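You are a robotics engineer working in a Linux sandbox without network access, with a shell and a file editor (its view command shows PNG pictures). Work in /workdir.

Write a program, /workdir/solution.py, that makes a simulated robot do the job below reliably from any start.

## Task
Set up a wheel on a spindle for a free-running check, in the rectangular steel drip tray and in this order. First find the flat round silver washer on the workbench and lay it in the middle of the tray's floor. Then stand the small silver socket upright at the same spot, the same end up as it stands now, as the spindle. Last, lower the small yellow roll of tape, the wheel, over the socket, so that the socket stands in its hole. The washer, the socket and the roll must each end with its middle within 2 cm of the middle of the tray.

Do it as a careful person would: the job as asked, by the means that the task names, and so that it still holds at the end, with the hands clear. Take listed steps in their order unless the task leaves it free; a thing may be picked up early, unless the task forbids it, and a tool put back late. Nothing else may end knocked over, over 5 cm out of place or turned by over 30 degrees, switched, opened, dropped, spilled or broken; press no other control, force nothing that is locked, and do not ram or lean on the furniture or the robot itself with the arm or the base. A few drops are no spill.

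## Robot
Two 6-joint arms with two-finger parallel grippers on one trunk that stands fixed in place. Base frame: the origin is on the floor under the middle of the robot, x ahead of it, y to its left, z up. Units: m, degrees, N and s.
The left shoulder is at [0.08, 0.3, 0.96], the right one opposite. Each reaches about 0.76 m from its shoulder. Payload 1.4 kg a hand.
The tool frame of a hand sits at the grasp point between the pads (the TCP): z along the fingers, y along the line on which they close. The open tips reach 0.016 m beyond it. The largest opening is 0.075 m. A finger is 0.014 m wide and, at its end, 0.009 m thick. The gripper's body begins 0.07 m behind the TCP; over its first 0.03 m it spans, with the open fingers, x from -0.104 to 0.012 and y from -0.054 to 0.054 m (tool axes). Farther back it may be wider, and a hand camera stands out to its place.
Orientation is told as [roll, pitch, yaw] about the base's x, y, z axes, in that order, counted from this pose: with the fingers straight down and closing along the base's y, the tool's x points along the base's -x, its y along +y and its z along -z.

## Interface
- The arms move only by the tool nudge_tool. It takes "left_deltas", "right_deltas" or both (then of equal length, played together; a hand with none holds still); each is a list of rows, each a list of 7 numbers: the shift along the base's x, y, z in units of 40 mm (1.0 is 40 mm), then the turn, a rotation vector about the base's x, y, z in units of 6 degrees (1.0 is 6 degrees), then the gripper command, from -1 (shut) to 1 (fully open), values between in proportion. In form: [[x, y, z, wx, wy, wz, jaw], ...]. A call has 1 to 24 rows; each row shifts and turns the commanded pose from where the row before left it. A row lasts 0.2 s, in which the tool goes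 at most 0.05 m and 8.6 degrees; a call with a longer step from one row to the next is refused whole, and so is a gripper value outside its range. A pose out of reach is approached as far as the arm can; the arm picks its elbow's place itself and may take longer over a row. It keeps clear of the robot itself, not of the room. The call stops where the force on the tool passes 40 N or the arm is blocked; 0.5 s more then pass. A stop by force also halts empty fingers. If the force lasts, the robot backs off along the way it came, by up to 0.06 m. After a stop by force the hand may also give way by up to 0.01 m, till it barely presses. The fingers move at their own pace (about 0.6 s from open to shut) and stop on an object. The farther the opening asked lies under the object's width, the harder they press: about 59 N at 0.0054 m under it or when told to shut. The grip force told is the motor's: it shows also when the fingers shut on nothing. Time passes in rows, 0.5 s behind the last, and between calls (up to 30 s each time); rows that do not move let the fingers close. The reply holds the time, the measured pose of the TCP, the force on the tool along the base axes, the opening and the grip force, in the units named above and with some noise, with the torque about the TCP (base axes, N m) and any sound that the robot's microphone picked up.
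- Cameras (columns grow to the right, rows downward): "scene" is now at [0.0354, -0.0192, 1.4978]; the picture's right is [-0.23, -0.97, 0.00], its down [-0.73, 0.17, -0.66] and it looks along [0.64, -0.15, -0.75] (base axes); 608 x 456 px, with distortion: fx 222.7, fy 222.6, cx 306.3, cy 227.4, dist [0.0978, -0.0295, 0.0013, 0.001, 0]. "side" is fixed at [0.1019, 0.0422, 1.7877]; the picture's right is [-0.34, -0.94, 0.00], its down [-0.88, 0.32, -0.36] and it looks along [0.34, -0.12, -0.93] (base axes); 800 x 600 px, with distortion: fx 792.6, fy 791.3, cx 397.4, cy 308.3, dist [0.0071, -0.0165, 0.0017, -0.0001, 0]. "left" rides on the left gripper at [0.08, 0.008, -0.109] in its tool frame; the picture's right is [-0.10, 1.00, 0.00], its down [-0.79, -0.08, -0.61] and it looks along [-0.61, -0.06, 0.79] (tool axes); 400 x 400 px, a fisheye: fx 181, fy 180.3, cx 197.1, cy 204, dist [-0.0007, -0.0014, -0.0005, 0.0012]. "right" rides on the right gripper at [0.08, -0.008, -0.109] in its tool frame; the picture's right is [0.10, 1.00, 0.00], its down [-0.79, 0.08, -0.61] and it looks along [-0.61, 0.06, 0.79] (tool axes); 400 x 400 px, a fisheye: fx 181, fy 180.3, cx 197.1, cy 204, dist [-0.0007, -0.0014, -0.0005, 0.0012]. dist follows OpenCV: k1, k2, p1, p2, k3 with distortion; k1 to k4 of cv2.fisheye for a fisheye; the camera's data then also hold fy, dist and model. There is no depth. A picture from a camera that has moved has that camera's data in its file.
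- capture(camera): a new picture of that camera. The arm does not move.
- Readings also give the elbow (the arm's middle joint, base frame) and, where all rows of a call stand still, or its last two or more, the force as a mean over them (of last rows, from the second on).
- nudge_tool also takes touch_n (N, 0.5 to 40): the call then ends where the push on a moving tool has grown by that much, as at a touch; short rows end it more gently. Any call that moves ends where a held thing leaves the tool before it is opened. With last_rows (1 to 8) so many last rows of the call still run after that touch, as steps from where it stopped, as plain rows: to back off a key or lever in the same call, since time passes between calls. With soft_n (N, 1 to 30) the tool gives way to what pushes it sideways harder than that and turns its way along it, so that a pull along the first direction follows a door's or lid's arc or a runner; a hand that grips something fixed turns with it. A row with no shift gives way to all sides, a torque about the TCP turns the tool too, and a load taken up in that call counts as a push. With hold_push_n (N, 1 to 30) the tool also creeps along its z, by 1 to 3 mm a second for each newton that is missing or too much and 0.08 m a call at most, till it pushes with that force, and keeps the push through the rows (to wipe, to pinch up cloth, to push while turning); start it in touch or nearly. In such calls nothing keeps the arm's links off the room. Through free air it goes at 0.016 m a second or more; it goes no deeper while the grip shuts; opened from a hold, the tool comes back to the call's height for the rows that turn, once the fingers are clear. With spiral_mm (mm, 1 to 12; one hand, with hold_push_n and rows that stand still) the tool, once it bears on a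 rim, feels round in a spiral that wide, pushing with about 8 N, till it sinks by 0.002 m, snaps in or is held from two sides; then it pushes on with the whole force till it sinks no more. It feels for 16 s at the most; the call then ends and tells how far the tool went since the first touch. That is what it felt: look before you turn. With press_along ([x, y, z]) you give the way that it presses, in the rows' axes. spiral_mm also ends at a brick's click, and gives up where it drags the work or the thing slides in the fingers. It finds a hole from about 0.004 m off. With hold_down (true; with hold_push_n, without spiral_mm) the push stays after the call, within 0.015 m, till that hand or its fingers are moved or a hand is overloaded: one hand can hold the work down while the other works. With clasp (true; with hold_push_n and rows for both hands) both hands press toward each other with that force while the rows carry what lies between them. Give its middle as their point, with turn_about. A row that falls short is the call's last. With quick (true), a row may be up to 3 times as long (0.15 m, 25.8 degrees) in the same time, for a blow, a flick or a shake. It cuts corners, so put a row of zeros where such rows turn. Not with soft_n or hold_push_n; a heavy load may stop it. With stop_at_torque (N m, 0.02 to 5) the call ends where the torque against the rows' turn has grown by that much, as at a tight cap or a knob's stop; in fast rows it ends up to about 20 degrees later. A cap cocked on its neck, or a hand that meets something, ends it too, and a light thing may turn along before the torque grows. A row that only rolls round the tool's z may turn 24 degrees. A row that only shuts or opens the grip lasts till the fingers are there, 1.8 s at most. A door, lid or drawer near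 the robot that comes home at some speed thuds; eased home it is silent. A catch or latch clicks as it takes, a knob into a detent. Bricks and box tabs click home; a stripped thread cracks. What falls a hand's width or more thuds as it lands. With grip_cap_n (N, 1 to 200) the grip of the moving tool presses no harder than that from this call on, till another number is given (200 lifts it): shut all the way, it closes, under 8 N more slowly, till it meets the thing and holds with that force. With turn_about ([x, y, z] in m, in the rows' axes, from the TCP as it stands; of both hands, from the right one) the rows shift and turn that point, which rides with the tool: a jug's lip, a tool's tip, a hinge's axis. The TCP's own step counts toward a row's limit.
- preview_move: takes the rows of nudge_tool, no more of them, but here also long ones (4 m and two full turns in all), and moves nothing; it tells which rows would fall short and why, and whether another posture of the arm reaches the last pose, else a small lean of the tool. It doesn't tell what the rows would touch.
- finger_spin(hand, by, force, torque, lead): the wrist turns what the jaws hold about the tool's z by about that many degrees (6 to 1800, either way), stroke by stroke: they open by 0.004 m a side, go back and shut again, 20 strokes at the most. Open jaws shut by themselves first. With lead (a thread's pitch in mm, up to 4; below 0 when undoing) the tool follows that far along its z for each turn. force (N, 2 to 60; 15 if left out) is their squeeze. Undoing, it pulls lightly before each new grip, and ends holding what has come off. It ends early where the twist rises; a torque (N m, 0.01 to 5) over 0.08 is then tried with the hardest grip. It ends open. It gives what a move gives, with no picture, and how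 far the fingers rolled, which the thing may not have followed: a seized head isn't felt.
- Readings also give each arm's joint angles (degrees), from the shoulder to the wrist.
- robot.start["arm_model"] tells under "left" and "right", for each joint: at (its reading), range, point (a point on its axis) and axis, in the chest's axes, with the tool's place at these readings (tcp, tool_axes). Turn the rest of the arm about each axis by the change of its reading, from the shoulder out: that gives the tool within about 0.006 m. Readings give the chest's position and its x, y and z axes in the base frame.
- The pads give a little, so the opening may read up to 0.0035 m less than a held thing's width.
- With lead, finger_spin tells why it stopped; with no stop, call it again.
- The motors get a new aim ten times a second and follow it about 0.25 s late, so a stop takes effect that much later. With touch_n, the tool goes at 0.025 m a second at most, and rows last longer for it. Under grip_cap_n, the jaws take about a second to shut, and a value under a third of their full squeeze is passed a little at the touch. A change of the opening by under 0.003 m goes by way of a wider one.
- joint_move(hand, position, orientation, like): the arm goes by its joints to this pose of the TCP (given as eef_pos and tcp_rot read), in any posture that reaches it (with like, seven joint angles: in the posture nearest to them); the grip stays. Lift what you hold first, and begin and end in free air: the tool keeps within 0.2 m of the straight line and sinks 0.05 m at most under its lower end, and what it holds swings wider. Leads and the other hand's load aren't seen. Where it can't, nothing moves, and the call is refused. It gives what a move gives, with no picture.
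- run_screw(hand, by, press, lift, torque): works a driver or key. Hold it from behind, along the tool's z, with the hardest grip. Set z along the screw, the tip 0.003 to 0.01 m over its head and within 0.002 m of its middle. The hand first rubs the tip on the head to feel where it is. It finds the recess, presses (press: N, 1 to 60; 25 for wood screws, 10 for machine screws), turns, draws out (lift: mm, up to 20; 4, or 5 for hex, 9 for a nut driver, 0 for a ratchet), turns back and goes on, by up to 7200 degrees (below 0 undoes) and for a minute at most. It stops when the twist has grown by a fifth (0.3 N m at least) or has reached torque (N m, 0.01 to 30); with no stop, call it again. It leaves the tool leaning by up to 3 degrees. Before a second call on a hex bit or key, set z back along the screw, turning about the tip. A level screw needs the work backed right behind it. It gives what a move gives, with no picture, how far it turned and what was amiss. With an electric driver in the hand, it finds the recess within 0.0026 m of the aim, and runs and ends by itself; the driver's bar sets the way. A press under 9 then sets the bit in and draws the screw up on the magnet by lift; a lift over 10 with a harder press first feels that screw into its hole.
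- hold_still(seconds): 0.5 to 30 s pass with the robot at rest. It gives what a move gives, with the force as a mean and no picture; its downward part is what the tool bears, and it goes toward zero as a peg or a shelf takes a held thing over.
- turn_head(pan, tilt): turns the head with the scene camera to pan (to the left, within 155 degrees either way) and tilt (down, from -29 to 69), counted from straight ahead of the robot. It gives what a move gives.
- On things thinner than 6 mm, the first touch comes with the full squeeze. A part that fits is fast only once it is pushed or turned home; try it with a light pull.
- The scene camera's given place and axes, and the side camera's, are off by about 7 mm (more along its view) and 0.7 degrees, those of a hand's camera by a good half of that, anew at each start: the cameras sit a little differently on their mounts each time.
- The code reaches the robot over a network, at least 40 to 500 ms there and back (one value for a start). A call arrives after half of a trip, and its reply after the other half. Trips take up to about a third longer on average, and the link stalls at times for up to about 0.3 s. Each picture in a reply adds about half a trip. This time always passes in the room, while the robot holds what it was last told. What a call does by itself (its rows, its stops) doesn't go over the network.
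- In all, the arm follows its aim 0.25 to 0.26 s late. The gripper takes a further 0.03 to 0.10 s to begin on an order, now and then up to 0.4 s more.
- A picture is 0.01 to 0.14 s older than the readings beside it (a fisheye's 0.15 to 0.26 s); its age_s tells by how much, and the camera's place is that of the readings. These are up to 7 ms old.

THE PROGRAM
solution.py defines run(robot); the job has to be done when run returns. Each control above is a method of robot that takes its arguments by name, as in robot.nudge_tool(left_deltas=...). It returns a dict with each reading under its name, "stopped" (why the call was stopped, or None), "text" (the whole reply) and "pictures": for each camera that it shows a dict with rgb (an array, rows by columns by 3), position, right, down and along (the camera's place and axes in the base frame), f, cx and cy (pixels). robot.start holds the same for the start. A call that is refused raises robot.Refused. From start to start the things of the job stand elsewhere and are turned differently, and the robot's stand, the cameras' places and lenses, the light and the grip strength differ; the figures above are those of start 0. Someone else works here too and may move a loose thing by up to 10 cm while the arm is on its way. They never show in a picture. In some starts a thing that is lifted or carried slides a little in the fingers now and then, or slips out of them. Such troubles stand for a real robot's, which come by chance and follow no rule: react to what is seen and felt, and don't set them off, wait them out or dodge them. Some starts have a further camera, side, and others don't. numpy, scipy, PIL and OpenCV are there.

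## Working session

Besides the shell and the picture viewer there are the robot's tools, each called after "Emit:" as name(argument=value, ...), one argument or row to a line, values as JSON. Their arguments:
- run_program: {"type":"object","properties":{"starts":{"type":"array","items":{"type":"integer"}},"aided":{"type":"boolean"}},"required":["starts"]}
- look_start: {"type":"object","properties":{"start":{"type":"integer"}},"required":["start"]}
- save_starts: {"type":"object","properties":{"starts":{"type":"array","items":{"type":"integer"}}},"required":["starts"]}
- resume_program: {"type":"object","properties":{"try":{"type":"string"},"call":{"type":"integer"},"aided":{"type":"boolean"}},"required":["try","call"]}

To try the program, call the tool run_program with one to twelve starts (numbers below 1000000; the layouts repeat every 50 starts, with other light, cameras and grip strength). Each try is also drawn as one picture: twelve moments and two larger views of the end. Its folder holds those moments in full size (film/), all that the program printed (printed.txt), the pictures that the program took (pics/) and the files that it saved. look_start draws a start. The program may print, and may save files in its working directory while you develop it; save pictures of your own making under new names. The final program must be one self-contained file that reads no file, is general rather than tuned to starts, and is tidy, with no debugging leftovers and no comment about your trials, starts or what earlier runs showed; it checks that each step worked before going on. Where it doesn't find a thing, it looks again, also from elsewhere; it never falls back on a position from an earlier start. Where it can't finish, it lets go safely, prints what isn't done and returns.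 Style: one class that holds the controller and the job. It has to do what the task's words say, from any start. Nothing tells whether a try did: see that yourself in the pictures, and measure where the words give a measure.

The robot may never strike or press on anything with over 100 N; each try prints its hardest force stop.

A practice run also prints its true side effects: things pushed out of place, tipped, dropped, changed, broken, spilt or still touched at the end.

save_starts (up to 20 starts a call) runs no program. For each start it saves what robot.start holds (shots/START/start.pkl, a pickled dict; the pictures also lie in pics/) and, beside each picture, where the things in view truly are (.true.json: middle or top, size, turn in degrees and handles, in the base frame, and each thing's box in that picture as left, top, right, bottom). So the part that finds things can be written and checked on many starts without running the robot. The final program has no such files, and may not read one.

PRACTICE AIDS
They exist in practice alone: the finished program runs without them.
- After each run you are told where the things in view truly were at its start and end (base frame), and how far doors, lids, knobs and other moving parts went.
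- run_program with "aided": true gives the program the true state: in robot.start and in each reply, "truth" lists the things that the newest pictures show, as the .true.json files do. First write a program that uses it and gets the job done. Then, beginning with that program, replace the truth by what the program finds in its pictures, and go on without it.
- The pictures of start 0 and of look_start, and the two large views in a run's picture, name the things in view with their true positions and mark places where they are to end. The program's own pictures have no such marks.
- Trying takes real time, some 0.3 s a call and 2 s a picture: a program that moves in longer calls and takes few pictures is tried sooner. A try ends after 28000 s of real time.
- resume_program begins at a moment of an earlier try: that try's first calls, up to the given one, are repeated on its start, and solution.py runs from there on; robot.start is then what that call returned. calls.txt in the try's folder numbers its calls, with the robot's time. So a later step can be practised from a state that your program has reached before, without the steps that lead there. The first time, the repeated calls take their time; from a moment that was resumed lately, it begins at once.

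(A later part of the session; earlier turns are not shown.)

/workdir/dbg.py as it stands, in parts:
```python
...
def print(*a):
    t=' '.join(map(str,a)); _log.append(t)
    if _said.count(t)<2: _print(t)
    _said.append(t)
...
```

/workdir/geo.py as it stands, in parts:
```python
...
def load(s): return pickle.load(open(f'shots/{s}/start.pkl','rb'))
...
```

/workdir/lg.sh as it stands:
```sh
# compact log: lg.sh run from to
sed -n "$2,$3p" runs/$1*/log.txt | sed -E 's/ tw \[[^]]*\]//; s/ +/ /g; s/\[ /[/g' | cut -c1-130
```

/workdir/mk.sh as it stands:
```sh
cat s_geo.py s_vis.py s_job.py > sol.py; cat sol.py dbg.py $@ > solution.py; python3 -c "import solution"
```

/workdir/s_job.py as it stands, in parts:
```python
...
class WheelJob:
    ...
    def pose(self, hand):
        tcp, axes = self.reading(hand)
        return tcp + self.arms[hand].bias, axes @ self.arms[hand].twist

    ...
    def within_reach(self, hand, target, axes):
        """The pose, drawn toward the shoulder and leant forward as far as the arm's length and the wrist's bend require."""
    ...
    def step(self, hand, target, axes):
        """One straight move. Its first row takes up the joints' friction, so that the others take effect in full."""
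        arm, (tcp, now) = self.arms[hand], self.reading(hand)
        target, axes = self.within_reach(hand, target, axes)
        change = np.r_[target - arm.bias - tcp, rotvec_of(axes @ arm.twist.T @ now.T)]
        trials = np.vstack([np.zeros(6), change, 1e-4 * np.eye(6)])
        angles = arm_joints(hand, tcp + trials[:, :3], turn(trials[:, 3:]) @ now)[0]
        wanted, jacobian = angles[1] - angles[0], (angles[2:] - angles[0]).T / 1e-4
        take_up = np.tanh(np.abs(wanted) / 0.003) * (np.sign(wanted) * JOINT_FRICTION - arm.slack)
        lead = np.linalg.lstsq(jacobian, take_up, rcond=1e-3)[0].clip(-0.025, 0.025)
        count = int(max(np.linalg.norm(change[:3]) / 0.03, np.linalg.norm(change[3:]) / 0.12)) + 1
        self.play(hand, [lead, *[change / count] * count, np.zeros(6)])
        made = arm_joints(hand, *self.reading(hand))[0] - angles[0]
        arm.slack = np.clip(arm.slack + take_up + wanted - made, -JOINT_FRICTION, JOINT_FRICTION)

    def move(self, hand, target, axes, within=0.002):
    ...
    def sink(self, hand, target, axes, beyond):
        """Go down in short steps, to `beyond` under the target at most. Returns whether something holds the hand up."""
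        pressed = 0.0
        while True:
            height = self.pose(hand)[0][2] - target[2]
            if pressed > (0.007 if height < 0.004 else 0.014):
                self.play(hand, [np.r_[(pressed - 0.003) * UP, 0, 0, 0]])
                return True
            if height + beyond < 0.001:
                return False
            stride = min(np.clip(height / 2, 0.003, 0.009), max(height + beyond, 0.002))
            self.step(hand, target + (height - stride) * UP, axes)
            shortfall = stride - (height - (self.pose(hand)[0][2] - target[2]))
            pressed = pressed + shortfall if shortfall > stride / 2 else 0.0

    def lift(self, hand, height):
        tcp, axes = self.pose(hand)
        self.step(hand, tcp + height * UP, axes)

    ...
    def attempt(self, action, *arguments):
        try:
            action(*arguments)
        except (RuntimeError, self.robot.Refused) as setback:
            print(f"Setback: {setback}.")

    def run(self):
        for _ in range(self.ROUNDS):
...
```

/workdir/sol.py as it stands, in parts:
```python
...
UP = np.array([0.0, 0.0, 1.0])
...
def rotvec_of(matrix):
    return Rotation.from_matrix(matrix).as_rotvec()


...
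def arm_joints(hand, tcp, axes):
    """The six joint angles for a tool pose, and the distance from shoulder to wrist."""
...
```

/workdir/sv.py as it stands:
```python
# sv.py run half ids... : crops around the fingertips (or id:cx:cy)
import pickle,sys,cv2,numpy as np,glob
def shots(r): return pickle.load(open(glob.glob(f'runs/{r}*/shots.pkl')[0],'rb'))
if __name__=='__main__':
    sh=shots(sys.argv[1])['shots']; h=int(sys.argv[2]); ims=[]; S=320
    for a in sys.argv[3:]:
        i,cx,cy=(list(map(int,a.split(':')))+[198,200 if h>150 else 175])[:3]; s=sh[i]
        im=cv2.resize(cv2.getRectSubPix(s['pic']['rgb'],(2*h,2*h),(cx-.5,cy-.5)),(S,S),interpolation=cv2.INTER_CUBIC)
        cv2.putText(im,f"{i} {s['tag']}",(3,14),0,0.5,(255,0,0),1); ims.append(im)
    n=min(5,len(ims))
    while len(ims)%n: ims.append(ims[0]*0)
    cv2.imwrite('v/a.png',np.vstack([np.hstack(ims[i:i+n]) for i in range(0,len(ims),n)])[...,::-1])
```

```bash
cd /workdir && grep -nE "route|socket|shut|Setback|dropped|survey" runs/020_start29/log.txt | sed -E 's/ +/ /g; s/\[ /[/g' | cut -c1-140 | sed -n 12,110p
```

```text
27:[38] route washer right cost 1.1 head/lean -7/36 27/32 tray
38:[65] shut: w 22.5 F 14.1
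41:[67] route washer right cost 0.4 head/lean - 27/32 tray
50:[76] route socket left cost 8.6 head/lean 17/48 2/48 tray
52:[79] route socket left cost 9.3 head/lean -3/28 -21/28 RELAY [450.0 150.0 864.0]
55:[83] socket r0.04 q 0.56 [585.8 276.7 864.0] err [0.5 2.5 0.0] tilt 0
57:[85] socket follow q 0.60 [586.3 274.9 864.0] err [1.0 0.6 0.0] tilt 0
60:[92] socket follow q 0.60 [584.8 275.7 864.0] err [-0.5 1.5 0.0] tilt 0
61:[93] shut: w 16.1 F 26.4
64:[95] route socket left cost 8.9 head/lean - -21/28 RELAY [450.0 150.0 864.0]
65:dropped socket 0.75 wall 0.104
67:Setback: the socket is not in the fingers.
69:[102] socket r0.015 q 0.08 0.09 0.10 0.72 [482.9 179.0 864.0] err [-0.8 1.1 0.0] tilt 0
70:[102] route socket right cost 4.9 head/lean 39/48 17/44 tray
72:[108] socket r0.04 q 0.72 [476.5 181.7 864.0] err [-7.2 3.9 0.0] tilt 0
74:[111] socket follow q 0.72 [477.6 181.7 864.0] err [-6.0 3.8 0.0] tilt 0
77:[117] socket follow q 0.71 [479.4 180.6 864.0] err [-4.3 2.7 0.0] tilt 0
78:[118] shut: w 16.2 F 27.2
81:[120] route socket right cost 2.6 head/lean - 17/44 tray
90:[144] socket r0.015 q 0.29 0.30 0.40 0.30 0.36 0.39 [518.1 -67.8 865.5] LYING 23 (0.05) err [-29.1 -13.3 3.5] tilt 90
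92:[144] route socket right cost 53.2 head/lean 23/24 -17/24 RELAY [450.0 -420.0 864.0]
94:[147] socket r0.04 q 0.41 0.46 0.58 [548.7 -53.2 863.0] LYING 34 (0.13) err [1.5 1.3 1.0] tilt 90
95:[147] route socket right cost 55.0 head/lean 34/28 -0/28 RELAY [450.0 -300.0 864.0]
97:[150] socket r0.04 q 0.38 0.37 0.55 [546.6 -53.3 863.0] LYING 34 (0.26) err [-0.7 1.2 1.0] tilt 90
99:[153] socket follow q 0.35 0.35 NONE [546.6 -53.3 863.0] LYING 34 (0.26) err [-0.7 1.2 1.0] tilt 90
100:Setback: the socket is no longer where it was.
101:[153] route socket right cost 58.6 head/lean 34/28 -13/28 RELAY [450.0 -390.0 864.0]
103:[156] socket r0.04 q 0.36 0.37 0.58 [546.4 -53.3 863.0] LYING 33 (0.35) err [-0.8 1.3 1.0] tilt 90
105:[158] socket follow q 0.30 0.30 NONE [546.4 -53.3 863.0] LYING 33 (0.35) err [-0.8 1.3 1.0] tilt 90
106:Setback: the socket is no longer where it was.
107:[158] route socket right cost 60.6 head/lean 33/28 -0/28 RELAY [450.0 -300.0 864.0]
109:[161] socket r0.04 q 0.37 0.48 0.59 [546.8 -53.4 863.0] LYING 33 (0.47) err [-0.4 1.2 1.0] tilt 90
111:[165] socket follow q 0.38 0.38 [548.5 -52.3 863.0] LYING 33 (0.54) err [1.3 2.3 1.0] tilt 90
114:[176] socket follow q 0.32 0.32 NONE [548.5 -52.3 863.0] LYING 33 (0.54) err [1.3 2.3 1.0] tilt 90
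115:Setback: the socket is no longer where it was.
116:[176] route socket right cost 64.8 head/lean 33/28 -13/28 RELAY [450.0 -390.0 864.0]
118:[179] socket r0.04 q 0.35 0.49 0.55 [546.7 -53.5 863.0] LYING 33 (0.68) err [-0.5 1.1 1.0] tilt 90
120:[182] socket follow q 0.34 0.34 NONE [546.7 -53.5 863.0] LYING 33 (0.68) err [-0.5 1.1 1.0] tilt 90
121:Setback: the socket is no longer where it was.
122:[182] route socket right cost 66.6 head/lean 33/28 -0/28 RELAY [450.0 -300.0 864.0]
124:[185] socket r0.04 q 0.36 0.50 0.59 [521.7 -70.6 865.5] LYING 35 (0.22) err [-25.5 -16.1 3.5] tilt 90
125:[185] route socket right cost 55.5 head/lean 35/44 -0/44 RELAY [450.0 -300.0 864.0]
127:[188] socket r0.04 q 0.34 0.37 0.46 [522.1 -71.9 865.5] LYING 24 (0.07) err [-25.1 -17.4 3.5] tilt 90
129:[190] socket follow q 0.29 0.30 NONE [522.1 -71.9 865.5] LYING 24 (0.07) err [-25.1 -17.4 3.5] tilt 90
130:Setback: the socket is no longer where it was.
131:[190] route socket right cost 56.4 head/lean 24/16 -13/16 RELAY [450.0 -390.0 864.0]
133:[194] socket r0.04 q 0.59 [543.7 -56.7 868.0] err [-3.5 -2.1 6.0] tilt 90
134:[194] route socket right cost 0.6 head/lean 17/28 27/28 tray
136:[197] socket r0.04 q 0.34 0.39 0.40 0.35 0.39 0.40 [543.9 -55.8 868.0] err [-3.3 -1.2 6.0] tilt 90
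138:[199] socket follow q 0.21 0.29 NONE [543.9 -55.8 868.0] err [-3.3 -1.2 6.0] tilt 90
139:Setback: the socket is no longer where it was.
140:[199] route socket right cost 1.9 head/lean -3/28 27/28 tray
142:[203] socket r0.04 q 0.28 0.38 0.44 0.38 0.38 0.44 [546.7 -54.6 863.0] LYING 35 (0.26) err [-0.5 -0.1 1.0] tilt 90
143:[203] route socket right cost 67.7 head/lean 35/28 -0/28 RELAY [450.0 -300.0 864.0]
145:[206] socket r0.04 q 0.47 0.45 0.58 [547.4 -53.8 863.0] LYING 34 (0.40) err [0.2 0.8 1.0] tilt 90
147:[208] socket follow q 0.36 0.36 [547.3 -54.6 863.0] LYING 34 (0.37) err [0.1 -0.0 1.0] tilt 90
150:[218] socket follow q 0.34 0.34 NONE [547.3 -54.6 863.0] LYING 34 (0.37) err [0.1 -0.0 1.0] tilt 90
151:Setback: the socket is no longer where it was.
152:[218] route socket right cost 70.7 head/lean 34/28 -13/28 RELAY [450.0 -390.0 864.0]
154:[222] socket r0.04 q 0.53 0.42 0.54 [520.0 -72.9 870.5] err [-27.2 -18.4 8.5] tilt 90
155:[222] route tape left cost 9.2 head/lean -0/44 1/44 tray
163:[234] shut: w 59.9 F 26.4
166:[236] route tape left cost 8.1 head/lean - 1/44 tray
167:dropped tape 0.12 wall 0.179
169:Setback: the tape is not in the fingers.
172:[249] survey tray [524.1 -65.0 850.0] 109.7
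174:[249] route tape left cost 8.0 head/lean -5/44 1/44 tray
182:[261] shut: w 60.7 F 26.9
185:[263] route tape left cost 5.6 head/lean - 1/44 tray
188:[265] socket r0.015 q 0.27 0.31 0.43 0.39 0.38 0.44 [518.4 -69.6 865.5] LYING 23 (0.57) err [-28.8 -16.5 3.5] tilt 90
189:Setback: the socket has left its place.
190:[265] route tape left cost 18.4 head/lean - 8/44 RELAY [480.0 360.0 859.5]
199:[283] route socket right cost 52.3 head/lean 23/24 -0/24 RELAY [450.0 -300.0 864.0]
201:[288] socket r0.04 q 0.45 0.50 0.57 [548.4 -52.0 863.0] LYING 33 (0.14) err [1.3 1.2 1.0] tilt 90
202:[288] route socket right cost 54.8 head/lean 33/28 -0/28 RELAY [450.0 -300.0 864.0]
204:[291] socket r0.04 q 0.33 0.47 0.52 [547.2 -52.3 863.0] LYING 33 (0.26) err [0.0 0.9 1.0] tilt 90
206:[293] socket follow q 0.33 0.33 NONE [547.2 -52.3 863.0] LYING 33 (0.26) err [0.0 0.9 1.0] tilt 90
207:Setback: the socket is no longer where it was.
208:[293] route socket right cost 57.7 head/lean 33/28 -0/28 RELAY [450.0 -300.0 864.0]
210:[296] socket r0.04 q 0.46 0.48 0.50 [521.3 -68.6 865.5] LYING 37 (0.22) err [-25.8 -15.5 3.5] tilt 90
211:[296] route socket right cost 55.5 head/lean 37/24 -0/24 RELAY [450.0 -300.0 864.0]
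213:[299] socket r0.04 q 0.45 0.48 0.54 [548.2 -51.7 863.0] LYING 34 (0.14) err [1.1 1.5 1.0] tilt 90
214:[299] route socket right cost 57.6 head/lean 34/24 -0/24 RELAY [450.0 -300.0 864.0]
216:[302] socket r0.04 q 0.35 0.45 0.58 [547.1 -51.9 863.0] LYING 34 (0.24) err [-0.0 1.3 1.0] tilt 90
218:[304] socket follow q 0.33 0.33 NONE [547.1 -51.9 863.0] LYING 34 (0.24) err [-0.0 1.3 1.0] tilt 90
219:Setback: the socket is no longer where it was.
220:[304] route socket right cost 60.6 head/lean 34/28 -0/28 RELAY [450.0 -300.0 864.0]
222:[308] socket r0.04 q 0.46 0.41 0.54 [547.4 -52.4 863.0] LYING 34 (0.36) err [0.2 0.8 1.0] tilt 90
224:[310] socket follow q 0.31 0.31 NONE [547.4 -52.4 863.0] LYING 34 (0.36) err [0.2 0.8 1.0] tilt 90
225:Setback: the socket is no longer where it was.
226:[310] route socket right cost 64.4 head/lean 34/24 -4/24 RELAY [450.0 -330.0 864.0]
228:[314] socket r0.04 q 0.38 0.53 0.56 [521.6 -69.0 865.5] LYING 37 (0.29) err [-25.6 -15.9 3.5] tilt 90
229:[314] route socket right cost 56.6 head/lean 37/44 -4/44 RELAY [450.0 -330.0 864.0]
231:[317] socket r0.04 q 0.34 0.39 0.44 0.34 0.39 0.44 [522.5 -68.8 865.5] LYING 38 (0.07) err [-24.7 -15.6 3.5] tilt 90
233:[319] socket follow q 0.37 0.42 [533.3 -62.0 865.5] LYING 34 (0.12) err [-13.8 -8.9 3.5] tilt 90
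236:[331] socket follow q [533.3 -62.0 865.5] LYING 34 (0.12) err [-14.8 -8.8 3.5] tilt 90
237:[332] shut: w 12.2 F 22.4
239:[335] socket r0.015 q 0.37 0.43 0.49 [522.3 -69.0 865.5] LYING -145 (0.03) err [-26.9 -16.8 3.5] tilt 90
240:Setback: the fingers missed the socket.
```

```bash
cd /workdir && sh lg.sh 020_start29 76 99; python3 ov.py 2.6:75 020_start29 $(grep -oE "#[0-9]+" <(sed -n 76,99p runs/020_start29/log.txt) | tr -d '#')
```

```text
[117] #25 r [470.4 175.8 871.2] b [2.6 -0.6 -16.2] w 37.5 
[117] socket follow q 0.71 [479.4 180.6 864.0] err [-4.3 2.7 0.0] tilt 0
[118] shut: w 16.2 F 27.2
[120] #26 r [472.6 176.5 946.0] b [2.6 -0.6 -15.1] w 16.2 tray 0.80 0.22 
[120] held q off [-0.6 13.0] err [-3.3 1.8 1.6] tilt 1
[120] route socket right cost 2.6 head/lean - 17/44 tray
[122] #27 r [518.5 -67.2 971.9] b [2.7 0.4 -10.0] w 16.2 tray 0.82 0.79 
[122] held q off [-0.6 13.0] err [-0.3 1.1 2.3] tilt 3
[122] washer r0.015 q 0.58 [528.2 -67.5 855.2] err [0.1 0.9 0.2] tilt 0
[124] #28 r [517.2 -68.7 909.1] b [1.9 1.7 -8.3] w 16.2 tray 0.80 0.78 
[124] held q off [-0.6 13.0] err [-0.9 2.4 2.2] tilt 5
[133] sink True at [-6.2 -2.9 4.9] short [-0.3 -0.9 -0.7 2.5 3.0 3.3 3.4 2.7]
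[141] sink True at [2.1 0.3 3.7] short [2.4 -1.1 2.7 2.8 2.7]
[144] #29 r [516.9 -72.8 953.0] b [2.2 0.9 -9.3] w 37.7 tray 0.82 0.85 
[144] socket r0.015 q 0.29 0.30 0.40 0.30 0.36 0.39 [518.1 -67.8 865.5] LYING 23 (0.05) err [-29.1 -13.3 3.5] tilt 90
[144] put done q 0.29 0.30 0.40 0.30 0.36 0.39
[144] route socket right cost 53.2 head/lean 23/24 -17/24 RELAY [450.0 -420.0 864.0]
[147] #30 r [516.9 -68.9 965.5] b [1.4 -0.1 -5.1] w 37.7 tray 0.89 0.91 
[147] socket r0.04 q 0.41 0.46 0.58 [548.7 -53.2 863.0] LYING 34 (0.13) err [1.5 1.3 1.0] tilt 90
[147] route socket right cost 55.0 head/lean 34/28 -0/28 RELAY [450.0 -300.0 864.0]
[150] #31 r [546.7 -52.3 949.4] b [-0.2 1.3 -7.1] w 37.7 tray 0.82 0.62 
[150] socket r0.04 q 0.38 0.37 0.55 [546.6 -53.3 863.0] LYING 34 (0.26) err [-0.7 1.2 1.0] tilt 90
[153] #32 r [544.2 -54.3 903.6] b [-0.8 1.1 -8.7] w 37.7 tray 0.75 0.50 
[153] socket follow q 0.35 0.35 NONE [546.6 -53.3 863.0] LYING 34 (0.26) err [-0.7 1.2 1.0] tilt 90
```

View /workdir/v/a.png

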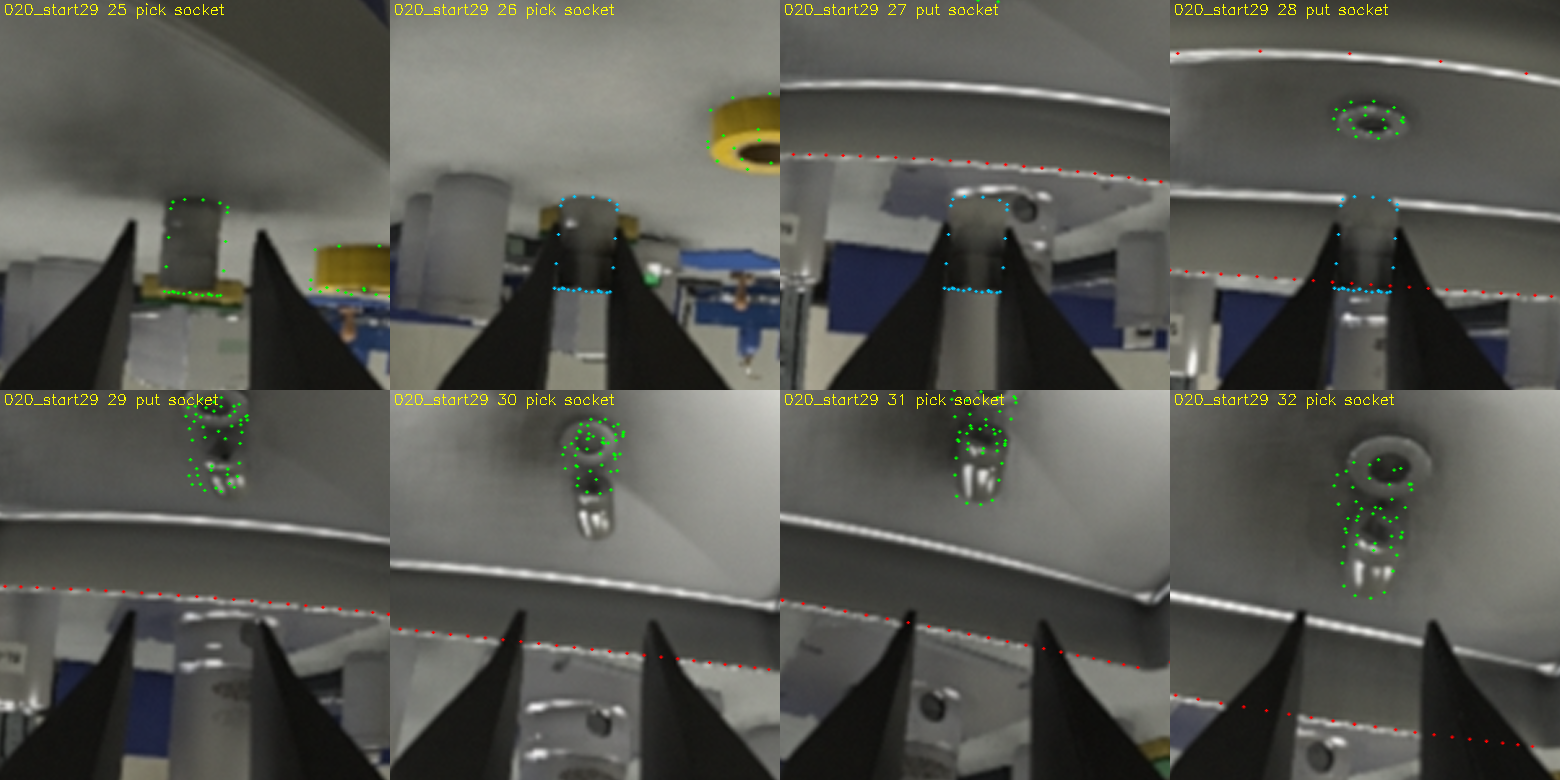

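```bash
cd /workdir && cat > pl.py <<'E'
import pickle,sys,numpy as np,sol as S
np.set_printoptions(precision=1,suppress=True,linewidth=200,sign=' ',floatmode='fixed')
d=pickle.load(open(f'/workdir/runs/{sys.argv[1]}/shots.pkl','rb'))
for p in d['plays']:
    if int(sys.argv[2])<=p[0]<=int(sys.argv[3]):
        print(p[0],'cmd',(p[2][:,:3].sum(0)*1e3),'lead',p[2][0,:3]*1e3,'at',p[4][0]*1e3,'made',(p[4][0]-p[3][0])*1e3,'rot',np.degrees(S.rotvec_of(p[4][1]@p[3][1].T)),'F',p[5],'stretch %.3f'%S.arm_joints(p[1],*p[4])[1])
E
python3 pl.py 020_start29 123 143; ls runs/020_start29/ runs/020_start29/film; sed -n 1,5p runs/020_start29/calls.txt
```

```text
123 cmd [ -0.4  -2.7 -74.0] lead [ 0.4 -0.0 -8.0] at [515.3 -70.4 917.4] made [ -0.5  -2.8 -64.5] rot [-0.5  1.6 -0.5] F [1.2, 1.9, 1.6] stretch 0.378
125 cmd [-1.1 -1.3 -9.6] lead [-0.2  0.2 -0.6] at [513.2 -71.7 908.1] made [-2.1 -1.3 -9.3] rot [-0.0 -0.0 -0.1] F [0.4, 0.4, 0.9] stretch 0.372
126 cmd [ 1.1 -0.0 -9.0] lead [-0.1  0.2  0.0] at [514.5 -72.6 898.2] made [ 1.3 -0.9 -9.9] rot [-0.1 -0.6 -0.6] F [0.3, 0.0, 2.1] stretch 0.368
127 cmd [-0.1  0.4 -5.9] lead [-0.0 -0.3 -0.9] at [514.8 -72.1 892.5] made [ 0.3  0.5 -5.7] rot [ 0.1 -0.1  0.1] F [-0.4, -0.4, 1.4] stretch 0.366
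128 cmd [ 0.2  0.3 -3.2] lead [ 0.6  0.1 -0.2] at [516.2 -71.7 892.0] made [ 1.4  0.4 -0.5] rot [ 0.5 -0.5 -0.2] F [-0.9, 0.4, 2.2] stretch 0.364
129 cmd [-0.1  1.1 -0.5] lead [ 1.6  1.3  2.5] at [518.1 -70.3 892.0] made [ 1.9  1.4  0.0] rot [-0.0 -0.1  0.1] F [-7.2, -3.3, 0.3] stretch 0.366
130 cmd [-5.6 -2.7 -1.4] lead [-2.0 -1.1  1.6] at [518.5 -70.9 892.3] made [ 0.4 -0.6  0.3] rot [ 0.1  0.0 -0.0] F [0.4, 0.9, 1.9] stretch 0.366
131 cmd [-3.9 -0.6 -0.3] lead [ 0.2  0.4  2.7] at [518.2 -70.6 892.7] made [-0.3  0.3  0.4] rot [-0.0 -0.1  0.1] F [2.2, 0.8, -1.6] stretch 0.366
132 cmd [-3.7 -1.3 -2.5] lead [ 0.1  0.1  0.5] at [516.8 -70.4 892.4] made [-1.4  0.2 -0.3] rot [ 0.0  0.2  0.2] F [4.4, 1.7, -0.2] stretch 0.365
133 cmd [  0.0   0.0  11.9] lead [  0.0   0.0  11.9] at [508.2 -74.8 893.1] made [-8.6 -4.4  0.7] rot [-1.0  1.9 -0.0] F [-0.3, 0.2, -1.9] stretch 0.365
134 cmd [  4.4   2.3  18.4] lead [ 4.4  2.3  8.4] at [504.2 -75.7 899.1] made [-4.0 -0.9  6.0] rot [-0.8  1.7 -0.1] F [-1.1, -1.6, -2.4] stretch 0.372
135 cmd [10.8  2.5 -7.9] lead [ -0.9  -1.7 -11.7] at [514.4 -71.5 904.1] made [ 10.2   4.2   5.0] rot [ 1.4 -2.5 -0.0] F [-3.8, -1.5, -0.6] stretch 0.372
136 cmd [-0.6 -0.2 -8.5] lead [-0.7  0.3 -0.6] at [516.1 -70.1 898.6] made [ 1.7  1.4 -5.5] rot [ 0.2 -0.5  0.1] F [0.0, 0.4, 1.4] stretch 0.369
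137 cmd [-1.7 -1.9 -5.8] lead [-0.0 -0.1 -0.6] at [514.9 -71.6 892.3] made [-1.2 -1.5 -6.3] rot [-0.3  0.2 -0.0] F [-0.9, -0.6, 2.6] stretch 0.367
138 cmd [-0.4  0.1 -4.2] lead [ 0.1  0.4 -1.2] at [516.9 -70.3 892.0] made [ 2.0  1.3 -0.3] rot [ 0.4 -0.7  0.0] F [0.2, 1.2, 3.1] stretch 0.366
139 cmd [-2.5 -1.6 -3.1] lead [-0.1  0.1 -0.1] at [516.6 -70.1 891.8] made [-0.3  0.2 -0.2] rot [-0.2 -0.0 -0.1] F [-0.4, -1.0, 2.5] stretch 0.366
140 cmd [-2.2 -1.8 -3.0] lead [ 0.0 -0.0 -0.0] at [516.9 -71.4 891.5] made [ 0.3 -1.3 -0.3] rot [ 0.0 -0.0 -0.1] F [-2.4, -1.2, 2.5] stretch 0.365
141 cmd [ 0.0  0.0  5.2] lead [ 0.0  0.0  5.2] at [516.5 -71.6 891.9] made [-0.4 -0.2  0.4] rot [-0.1  0.2  0.0] F [-2.6, -0.5, 0.6] stretch 0.366
142 cmd [ 0.0  0.0  0.0] lead [ 0.0  0.0  0.0] at [513.8 -73.0 889.6] made [-2.7 -1.4 -2.3] rot [-0.5  0.8  0.0] F [-0.8, 0.1, 0.1] stretch 0.366
143 cmd [  5.8   3.0  89.4] lead [  5.8   3.0  17.7] at [514.7 -73.7 962.3] made [ 0.9 -0.7 72.7] rot [-0.1  0.8  0.2] F [0.0, 0.2, -2.4] stretch 0.401
runs/020_start29/:
calls.txt
film
film.png
log.txt
pics
printed.txt
shots.pkl
solution.py

runs/020_start29/film:
00_0s.png
01_36s.png
02_60s.png
03_93s.png
04_132s.png
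05_186s.png
06_235s.png
07_335s.png
08_451s.png
09_604s.png
10_671s.png
11_765s.png
1 1.7 s nudge_tool
2 4.9 s nudge_tool
3 6.5 s nudge_tool
4 9.8 s nudge_tool
5 11.0 s turn_head
```

```bash
cd /workdir && cat hd.py | head -60; cat sv.py | head -12; python3 - <<'E'
import glob,re,numpy as np
# contact heights and false stalls in sinks
H={'washer':[],'socket':[],'tape':[]}; stalls=[]
for f in sorted(glob.glob('/workdir/runs/01[5-9]_*/log.txt')+glob.glob('/workdir/runs/02*/log.txt')):
    cur=None
    for l in open(f):
        m=re.search(r'route (\w+) \w+ cost \S+ head/lean (\S+)',l)
        if m: cur=(m[1],m[2]=='-')
        m=re.search(r'sink (\w+) at \[([^\]]*)\] short \[([^\]]*)\]',l)
        if m:
            at=np.array(m[2].split(),float); sh=np.array(m[3].split(),float)
            if m[1]=='True' and cur[1]: H[cur[0]].append(at[2])
            run=0
            for x in sh:
                if x>1.5: run+=x
                else:
                    if run: stalls.append(run)
                    run=0
for k,v in H.items(): print(k,np.sort(v))
print(len(stalls),np.sort(stalls)[-40:])
E
```

```text
# true in-hand offsets for all held shots
import glob,pickle,sys,numpy as np
from ov import *
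np.set_printoptions(precision=1,suppress=True,linewidth=200)
TN={'washer':'washer','socket':'socket','tape':'insulating tape'}
def true_mid(j,s,name,tr):
    t=[t for t in s['truth'] or [] if t['name']==TN[name]]
    if not t or tr is None: return None,None
    a=np.radians(tr['yaw']); b=S.bearing(j.tray.rotation[:,0]); d=(b-a+np.pi/2)%np.pi-np.pi/2
    return S.yaw_matrix(d)@(np.array(t[0]['centre'])-[*tr.get('top',tr.get('centre'))[:2],.85])+j.tray.centre,t[0].get('tilt')
def all_shots(first=8,last=999):
    for r in sorted(glob.glob('runs/*/shots.pkl')):
        k=r.split('/')[1]
        if not first<=int(k[:3])<=last or int(k[:3]) in (10,11,12): continue
        tr=None
        for i,s in enumerate(pickle.load(open(r,'rb'))['shots']):
            for t in s['truth'] or []:
                if t['name']=='drip tray': tr=t
            if 'after' in s: yield k,i,s,tr
if __name__=='__main__':
  line='';prev=None
  for k,i,s,tr in all_shots(*map(int,sys.argv[1:])):
    j=job_of(s)
    if not j.held: prev=None; continue
    m,tilt=true_mid(j,s,j.held.name,tr)
    if m is None: continue
    tcp,A=j.pose(j.held.hand); F=S.frame(S.UP,np.cross(A[:,1],S.UP)); d=(m-tcp)@F
    if prev!=(k,j.held.name):
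        print(line); line=f"{k} {j.held.name} lean {np.degrees(np.arctan2(-A[2,0],-A[2,2])):.0f} bel {((A@j.held.offset)@F)[::2]*1e3}:"
    prev=(k,j.held.name); line+=f" {d[0]*1e3:.0f},{d[2]*1e3:.0f}"+(f"/{tilt}" if tilt>5 else '')
  print(line)
# sv.py run half ids... : crops around the fingertips (or id:cx:cy)
import pickle,sys,cv2,numpy as np,glob
def shots(r): return pickle.load(open(glob.glob(f'runs/{r}*/shots.pkl')[0],'rb'))
if __name__=='__main__':
    sh=shots(sys.argv[1])['shots']; h=int(sys.argv[2]); ims=[]; S=320
    for a in sys.argv[3:]:
        i,cx,cy=(list(map(int,a.split(':')))+[198,200 if h>150 else 175])[:3]; s=sh[i]
        im=cv2.resize(cv2.getRectSubPix(s['pic']['rgb'],(2*h,2*h),(cx-.5,cy-.5)),(S,S),interpolation=cv2.INTER_CUBIC)
        cv2.putText(im,f"{i} {s['tag']}",(3,14),0,0.5,(255,0,0),1); ims.append(im)
    n=min(5,len(ims))
    while len(ims)%n: ims.append(ims[0]*0)
    cv2.imwrite('v/a.png',np.vstack([np.hstack(ims[i:i+n]) for i in range(0,len(ims),n)])[...,::-1])Traceback (most recent call last):
  File "<stdin>", line 12, in <module>
TypeError: 'NoneType' object is not subscriptable
```

```bash
cd /workdir && cat > sk.py <<'E'
import glob,re,sys,numpy as np
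H={'washer':[],'socket':[],'tape':[]}; stalls=[]
for f in sorted(glob.glob('/workdir/runs/*/log.txt')):
    if int(f.split('/')[3][:3])<int(sys.argv[1]): continue
    cur=(None,False)
    for l in open(f):
        m=re.search(r'route (\w+) \w+ cost \S+ head/lean (\S+)',l)
        if m: cur=(m[1],m[2]=='-')
        m=re.search(r'sink (\w+) at \[([^\]]*)\] short \[([^\]]*)\]',l)
        if m:
            at=np.array(m[2].split(),float); sh=np.array(m[3].split(),float)
            if m[1]=='True' and cur[1]: H[cur[0]].append(at)
            run=0
            for x in sh:
                if x>1.5: run+=x
                else:
                    if run: stalls.append(run)
                    run=0
np.set_printoptions(precision=1,suppress=True,linewidth=200)
for k,v in H.items():
    if v: v=np.array(v); print(k,len(v),'z',np.sort(v[:,2]),'\n  xy',np.sort(np.hypot(v[:,0],v[:,1])))
print(len(stalls),np.sort(stalls)[-40:])
E
python3 sk.py 15
```

```text
washer 9 z [-1.5 -0.9 -0.1 -0.   0.1  0.1  0.6  1.4  3.3] 
  xy [0.6 0.7 0.8 1.4 1.4 1.7 1.8 2.4 3.1]
socket 53 z [-8.8 -4.8 -4.7 -3.5 -3.4 -3.2 -2.2 -1.7 -1.5 -1.5 -1.1 -1.1 -1.1 -1.1 -1.  -1.  -0.8 -0.7 -0.7 -0.5 -0.4 -0.3 -0.2 -0.2 -0.1  0.1  0.1  0.1  0.2  0.4  0.4  0.8  1.   1.   1.2  1.3  1.3  1.5  1.7
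  1.9  2.4  2.5  2.5  3.2  3.7  4.7  4.9  6.8  7.   7.6  8.1  8.4 11. ] 
  xy [0.6 0.6 0.7 0.8 0.8 1.  1.  1.  1.1 1.2 1.2 1.2 1.3 1.3 1.3 1.4 1.7 1.7 1.7 1.8 1.9 1.9 1.9 2.  2.  2.  2.1 2.1 2.1 2.1 2.1 2.2 2.4 2.4 2.4 2.5 2.5 2.5 2.6 2.8 2.8 2.9 2.9 3.3 3.4 3.4 3.6 3.8 4.1
 4.2 4.5 5.  6.8]
tape 44 z [-2.9 -1.6 -1.6 -1.6 -1.5 -1.5 -1.1 -0.9 -0.9 -0.8 -0.8 -0.7 -0.6 -0.5 -0.5 -0.4 -0.3 -0.3 -0.3 -0.1  0.2  0.4  0.4  0.4  0.5  0.5  0.6  0.8  0.9  1.   1.1  1.5  1.6  1.7  1.8  2.   2.1  2.2  2.3
  2.3  2.5  2.5  3.4  4.7] 
  xy [0.6 0.8 0.9 1.1 1.1 1.1 1.1 1.1 1.3 1.4 1.5 1.6 1.7 1.7 1.7 1.8 1.8 1.8 2.1 2.1 2.1 2.2 2.3 2.3 2.3 2.4 2.4 2.5 2.5 2.5 2.5 2.5 2.6 2.6 2.6 2.6 2.6 3.  3.1 3.2 3.2 3.3 3.6 3.8]
171 [4.2 4.2 4.3 4.4 4.4 4.5 4.5 4.7 4.8 4.8 4.8 4.9 4.9 4.9 5.1 5.1 5.1 5.1 5.2 5.3 5.5 5.5 5.7 6.3 6.3 6.5 6.8 7.  7.1 7.2 7.2 7.3 7.4 7.4 8.4 8.4 8.7 8.9 8.9 9.3]
```

```bash
cd /workdir && python3 - <<'E'
def sub(f,a,b,n=1):
    s=open(f).read(); assert s.count(a)==n,(f,a,s.count(a)); open(f,'w').write(s.replace(a,b))
j='s_job.py'
sub(j,'''        target, axes = self.within_reach(hand, target, axes)
        for _ in range(5):
            tcp, now = self.pose(hand)
            if np.linalg.norm((target - tcp) * [1, 1, 0.4]) < within and np.linalg.norm(rotvec_of(axes @ now.T)) < 6 * within:
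                return
            self.step(hand, target, axes)
        if np.linalg.norm(target - self.pose(hand)[0]) > within + 0.01:
            raise RuntimeError(f"the {hand} hand did not get where it was sent")
''','''        target, axes = self.within_reach(hand, target, axes)
        pressed = 0.0
        for _ in range(5):
            tcp, now = self.pose(hand)
            if np.linalg.norm((target - tcp) * [1, 1, 0.4]) < within and np.linalg.norm(rotvec_of(axes @ now.T)) < 6 * within:
                return
            self.step(hand, target, axes)
            shortfall = np.linalg.norm(target - self.pose(hand)[0])
            pressed = pressed + shortfall if shortfall > np.linalg.norm(target - tcp) / 2 else 0.0
            if pressed > 0.022:
                raise RuntimeError(f"the {hand} hand did not get where it was sent")
''')
sub(j,'''            self.step(hand, target + (height - stride) * UP, axes)
''','''            if pressed:
                self.lift(hand, -stride)
            else:
                self.step(hand, target + (height - stride) * UP, axes)
''')
sub(j,'''            print(f"Setback: {setback}.")
''','''            print(f"Setback: {setback}.")
            self.readings = self.robot.hold_still(seconds=1)
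''')
E
sh mk.sh; for s in 26 28; do echo == $s; grep -nE "route|socket|shut|Setback|dropped|survey" runs/020_start$s/log.txt | sed -E 's/ +/ /g; s/\[ /[/g' | cut -c1-130 | awk '/dropped socket/{f=1} /route tape/{f=0} f' | head -48; done
```

```text
== 26
62:dropped socket 0.32 wall 0.077
64:Setback: the socket is not in the fingers.
66:[90] socket r0.015 q 0.22 0.25 0.37 0.39 0.35 0.37 [517.5 -97.9 865.5] LYING -6 (0.32) err [-32.8 -217.2 1.5] tilt 0
67:[90] route socket right cost 53.9 head/lean -6/28 -4/28 RELAY [450.0 -330.0 864.0]
69:[95] socket r0.04 q 0.39 0.39 0.39 0.39 0.40 0.39 [494.8 -101.3 868.0] err [-55.6 -220.5 4.0] tilt 0
70:[95] route socket right cost 0.2 head/lean 25/28 24/28 tray
72:[98] socket r0.04 q 0.38 0.38 0.34 0.38 0.36 0.36 [492.2 -108.9 868.0] err [-58.1 -228.1 4.0] tilt 0
74:[100] socket follow q 0.09 0.09 NONE [492.2 -108.9 868.0] err [-58.1 -228.1 4.0] tilt 0
75:Setback: the socket is no longer where it was.
76:[100] route socket right cost 0.4 head/lean 4/28 24/28 tray
78:[104] socket r0.04 q 0.11 0.12 0.12 0.23 0.26 0.23 NONE [492.2 -108.9 868.0] err [-58.1 -228.1 4.0] tilt 0
79:Setback: the socket is not where it was expected.
80:[107] survey tray [517.5 -106.3 850.0] 91.9
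82:[107] socket [559.0 118.0 864.0] err [5.9 4.7 0.0] tilt 0
83:[107] route socket left cost 12.4 head/lean 10/36 -22/40 tray
86:[111] socket r0.04 q 0.47 0.37 0.30 [553.9 115.7 864.0] err [0.8 2.4 0.0] tilt 0
88:[113] socket follow q 0.47 0.47 [554.2 116.1 864.0] err [1.1 2.8 0.0] tilt 0
91:[120] socket follow q 0.57 [556.6 118.7 864.0] err [3.5 5.5 0.0] tilt 0
92:[121] shut: w 16.0 F 27.1
95:[123] route socket left cost 6.7 head/lean - -22/40 tray
104:[149] socket r0.015 q 0.22 0.25 0.36 0.37 0.39 0.52 [500.4 -79.6 863.0] LYING 143 (0.06) err [0.3 -0.0 1.0] tilt 90
106:[149] route socket right cost 32.5 head/lean -37/56 -84/-32 RELAY [450.0 -330.0 864.0]
108:[154] socket r0.04 q 0.26 0.33 0.56 [500.7 -80.2 863.0] LYING 142 (0.14) err [0.6 -0.6 1.0] tilt 90
110:[156] socket follow q [500.7 -80.2 863.0] LYING 142 (0.14) err [0.6 -0.6 1.0] tilt 90
113:[167] socket follow q [500.7 -80.2 863.0] LYING 142 (0.14) err [0.6 -0.6 1.0] tilt 90
116:[182] socket follow q [500.7 -80.2 863.0] LYING 142 (0.14) err [0.6 -0.6 1.0] tilt 90
119:[197] socket follow q [500.7 -80.2 863.0] LYING 142 (0.14) err [0.6 -0.6 1.0] tilt 90
122:[212] socket follow q [500.7 -80.2 863.0] LYING 142 (0.14) err [0.6 -0.6 1.0] tilt 90
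123:Setback: the fingers did not come down around the socket.
124:[213] route socket right cost 36.9 head/lean -38/56 -84/-32 RELAY [450.0 -330.0 864.0]
126:[217] socket r0.04 q 0.31 0.36 0.60 [500.8 -80.4 863.0] LYING 141 (0.20) err [0.7 -0.8 1.0] tilt 90
128:[220] socket follow q [500.8 -80.4 863.0] LYING 141 (0.20) err [0.7 -0.8 1.0] tilt 90
131:[231] socket follow q [500.8 -80.4 863.0] LYING 141 (0.20) err [0.7 -0.8 1.0] tilt 90
134:[246] socket follow q [500.8 -80.4 863.0] LYING 141 (0.20) err [0.7 -0.8 1.0] tilt 90
137:[260] socket follow q [500.8 -80.4 863.0] LYING 141 (0.20) err [0.7 -0.8 1.0] tilt 90
140:[275] socket follow q [500.8 -80.4 863.0] LYING 141 (0.20) err [0.7 -0.8 1.0] tilt 90
141:Setback: the fingers did not come down around the socket.
142:[276] route socket right cost 40.9 head/lean -39/56 -84/-32 RELAY [450.0 -330.0 864.0]
144:[280] socket r0.04 q 0.31 0.37 0.58 [500.8 -80.4 863.0] LYING 141 (0.26) err [0.6 -0.8 1.0] tilt 90
146:[282] socket follow q [500.8 -80.4 863.0] LYING 141 (0.26) err [0.6 -0.8 1.0] tilt 90
149:[292] socket follow q [500.8 -80.4 863.0] LYING 141 (0.26) err [0.6 -0.8 1.0] tilt 90
152:[306] socket follow q [500.8 -80.4 863.0] LYING 141 (0.26) err [0.6 -0.8 1.0] tilt 90
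155:[320] socket follow q [500.8 -80.4 863.0] LYING 141 (0.26) err [0.6 -0.8 1.0] tilt 90
158:[335] socket follow q [500.8 -80.4 863.0] LYING 141 (0.26) err [0.6 -0.8 1.0] tilt 90
159:Setback: the fingers did not come down around the socket.
160:[336] route socket right cost 46.9 head/lean -39/48 -84/-32 RELAY [450.0 -330.0 864.0]
162:[340] socket r0.04 q 0.33 0.38 0.59 [500.5 -80.1 863.0] LYING 141 (0.34) err [0.4 -0.5 1.0] tilt 90
164:[344] socket follow q [500.5 -80.1 863.0] LYING 141 (0.34) err [0.4 -0.5 1.0] tilt 90
== 28
71:dropped socket 0.55 wall -0.019
73:Setback: the socket is not in the fingers.
75:[108] socket r0.015 q 0.37 0.52 0.38 [468.7 11.7 868.0] err [-39.0 -128.6 0.0] tilt 0
76:[108] route socket right cost 0.2 head/lean 37/28 36/28 tray
78:[113] socket r0.04 q 0.40 0.44 0.36 0.43 0.44 0.36 [462.5 -10.7 868.0] err [-45.1 -151.1 0.0] tilt 0
79:[113] route socket right cost 0.2 head/lean 36/28 36/28 tray
81:[116] socket r0.04 q 0.15 0.15 0.14 0.22 0.24 0.25 NONE [462.5 -10.7 868.0] err [-45.1 -151.1 0.0] tilt 0
82:Setback: the socket is not where it was expected.
83:[119] survey tray [478.7 0.9 850.0] 106.6
84:[119] socket [469.0 -449.0 864.0] err [-38.6 -585.7 -4.0] tilt 0
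85:[119] route socket right cost 0.2 head/lean -20/28 36/28 tray
87:[122] socket r0.04 q 0.14 0.18 0.29 0.28 0.29 0.29 NONE [469.0 -449.0 864.0] err [-38.6 -585.7 -4.0] tilt 0
88:Setback: the socket is not where it was expected.
89:[125] survey tray [477.5 5.4 850.0] 106.5
90:[125] socket [520.0 -374.0 864.0] err [13.4 -515.2 -4.0] tilt 0
91:[125] route socket right cost 0.2 head/lean -9/28 36/28 tray
93:[129] socket r0.04 q 0.14 0.18 0.22 0.23 0.26 0.28 NONE [520.0 -374.0 864.0] err [13.4 -515.2 -4.0] tilt 0
94:Setback: the socket is not where it was expected.
95:[132] survey tray [478.7 4.5 850.0] 106.5
96:[132] socket [463.0 -344.0 864.0] err [-44.8 -484.3 -4.0] tilt 0
97:[132] route socket right cost 0.2 head/lean -6/28 36/28 tray
99:[135] socket r0.04 q 0.24 0.25 0.25 0.22 0.26 0.27 NONE [463.0 -344.0 864.0] err [-44.8 -484.3 -4.0] tilt 0
100:Setback: the socket is not where it was expected.
101:[138] survey tray [479.0 2.6 850.0] 106.6
102:[138] socket [409.0 235.0 864.0] err [-98.8 96.5 -4.0] tilt 0
103:[138] route socket left cost 6.7 head/lean 19/28 -35/28 tray
106:[142] socket r0.04 q 0.28 0.32 0.34 0.28 0.32 0.40 NONE [409.0 235.0 864.0] err [-98.8 96.5 -4.0] tilt 0
107:Setback: the socket is not where it was expected.
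108:[145] survey tray [477.5 5.3 850.0] 106.5
109:[145] socket [418.0 217.0 864.0] err [-88.6 75.9 -4.0] tilt 0
110:[145] route socket left cost 6.6 head/lean 37/28 -35/28 tray
113:[148] socket r0.04 q 0.28 0.32 0.36 0.28 0.32 0.36 [443.8 246.2 859.0] LYING -54 (0.16) err [-62.7 105.0 -9.0] tilt 0
114:Setback: there is no way to move the socket from where it seems to be.
115:[151] survey tray [478.6 4.7 850.0] 106.4
116:[151] socket [421.0 217.0 864.0] err [-87.0 76.6 -4.0] tilt 0
117:[151] route socket left cost 6.8 head/lean 47/28 -35/28 tray
120:[154] socket r0.04 q 0.27 0.33 0.31 0.59 [509.7 142.9 868.0] err [1.7 2.5 0.0] tilt 0
121:[154] route socket right cost 21.6 head/lean 85/56 16/52 tray
123:[160] socket r0.04 q 0.48 0.50 0.47 [506.7 141.4 868.0] err [-1.2 1.0 0.0] tilt 0
125:[162] socket follow q 0.44 0.44 [507.0 148.7 868.0] err [-0.9 8.4 0.0] tilt 0
128:[169] socket follow q 0.46 0.46 [508.8 152.0 868.0] err [2.3 10.1 0.0] tilt 0
131:[179] socket follow q 0.43 0.43 [510.5 147.9 868.0] err [3.9 7.0 0.0] tilt 0
134:[185] socket follow q 0.46 0.46 [511.7 141.2 868.0] err [4.1 0.3 0.0] tilt 0
137:[194] socket follow q 0.56 [512.0 142.9 868.0] err [4.5 2.0 0.0] tilt 0
138:[195] shut: w 15.9 F 27.0
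141:[197] route socket right cost 5.3 head/lean - 16/52 tray
149:[214] socket r0.015 q 0.42 0.38 0.42 0.42 0.38 0.42 [489.4 7.9 870.5] err [1.8 2.2 -0.5] tilt 0
151:[214] route socket left cost 0.3 head/lean -34/28 -35/28 tray
```

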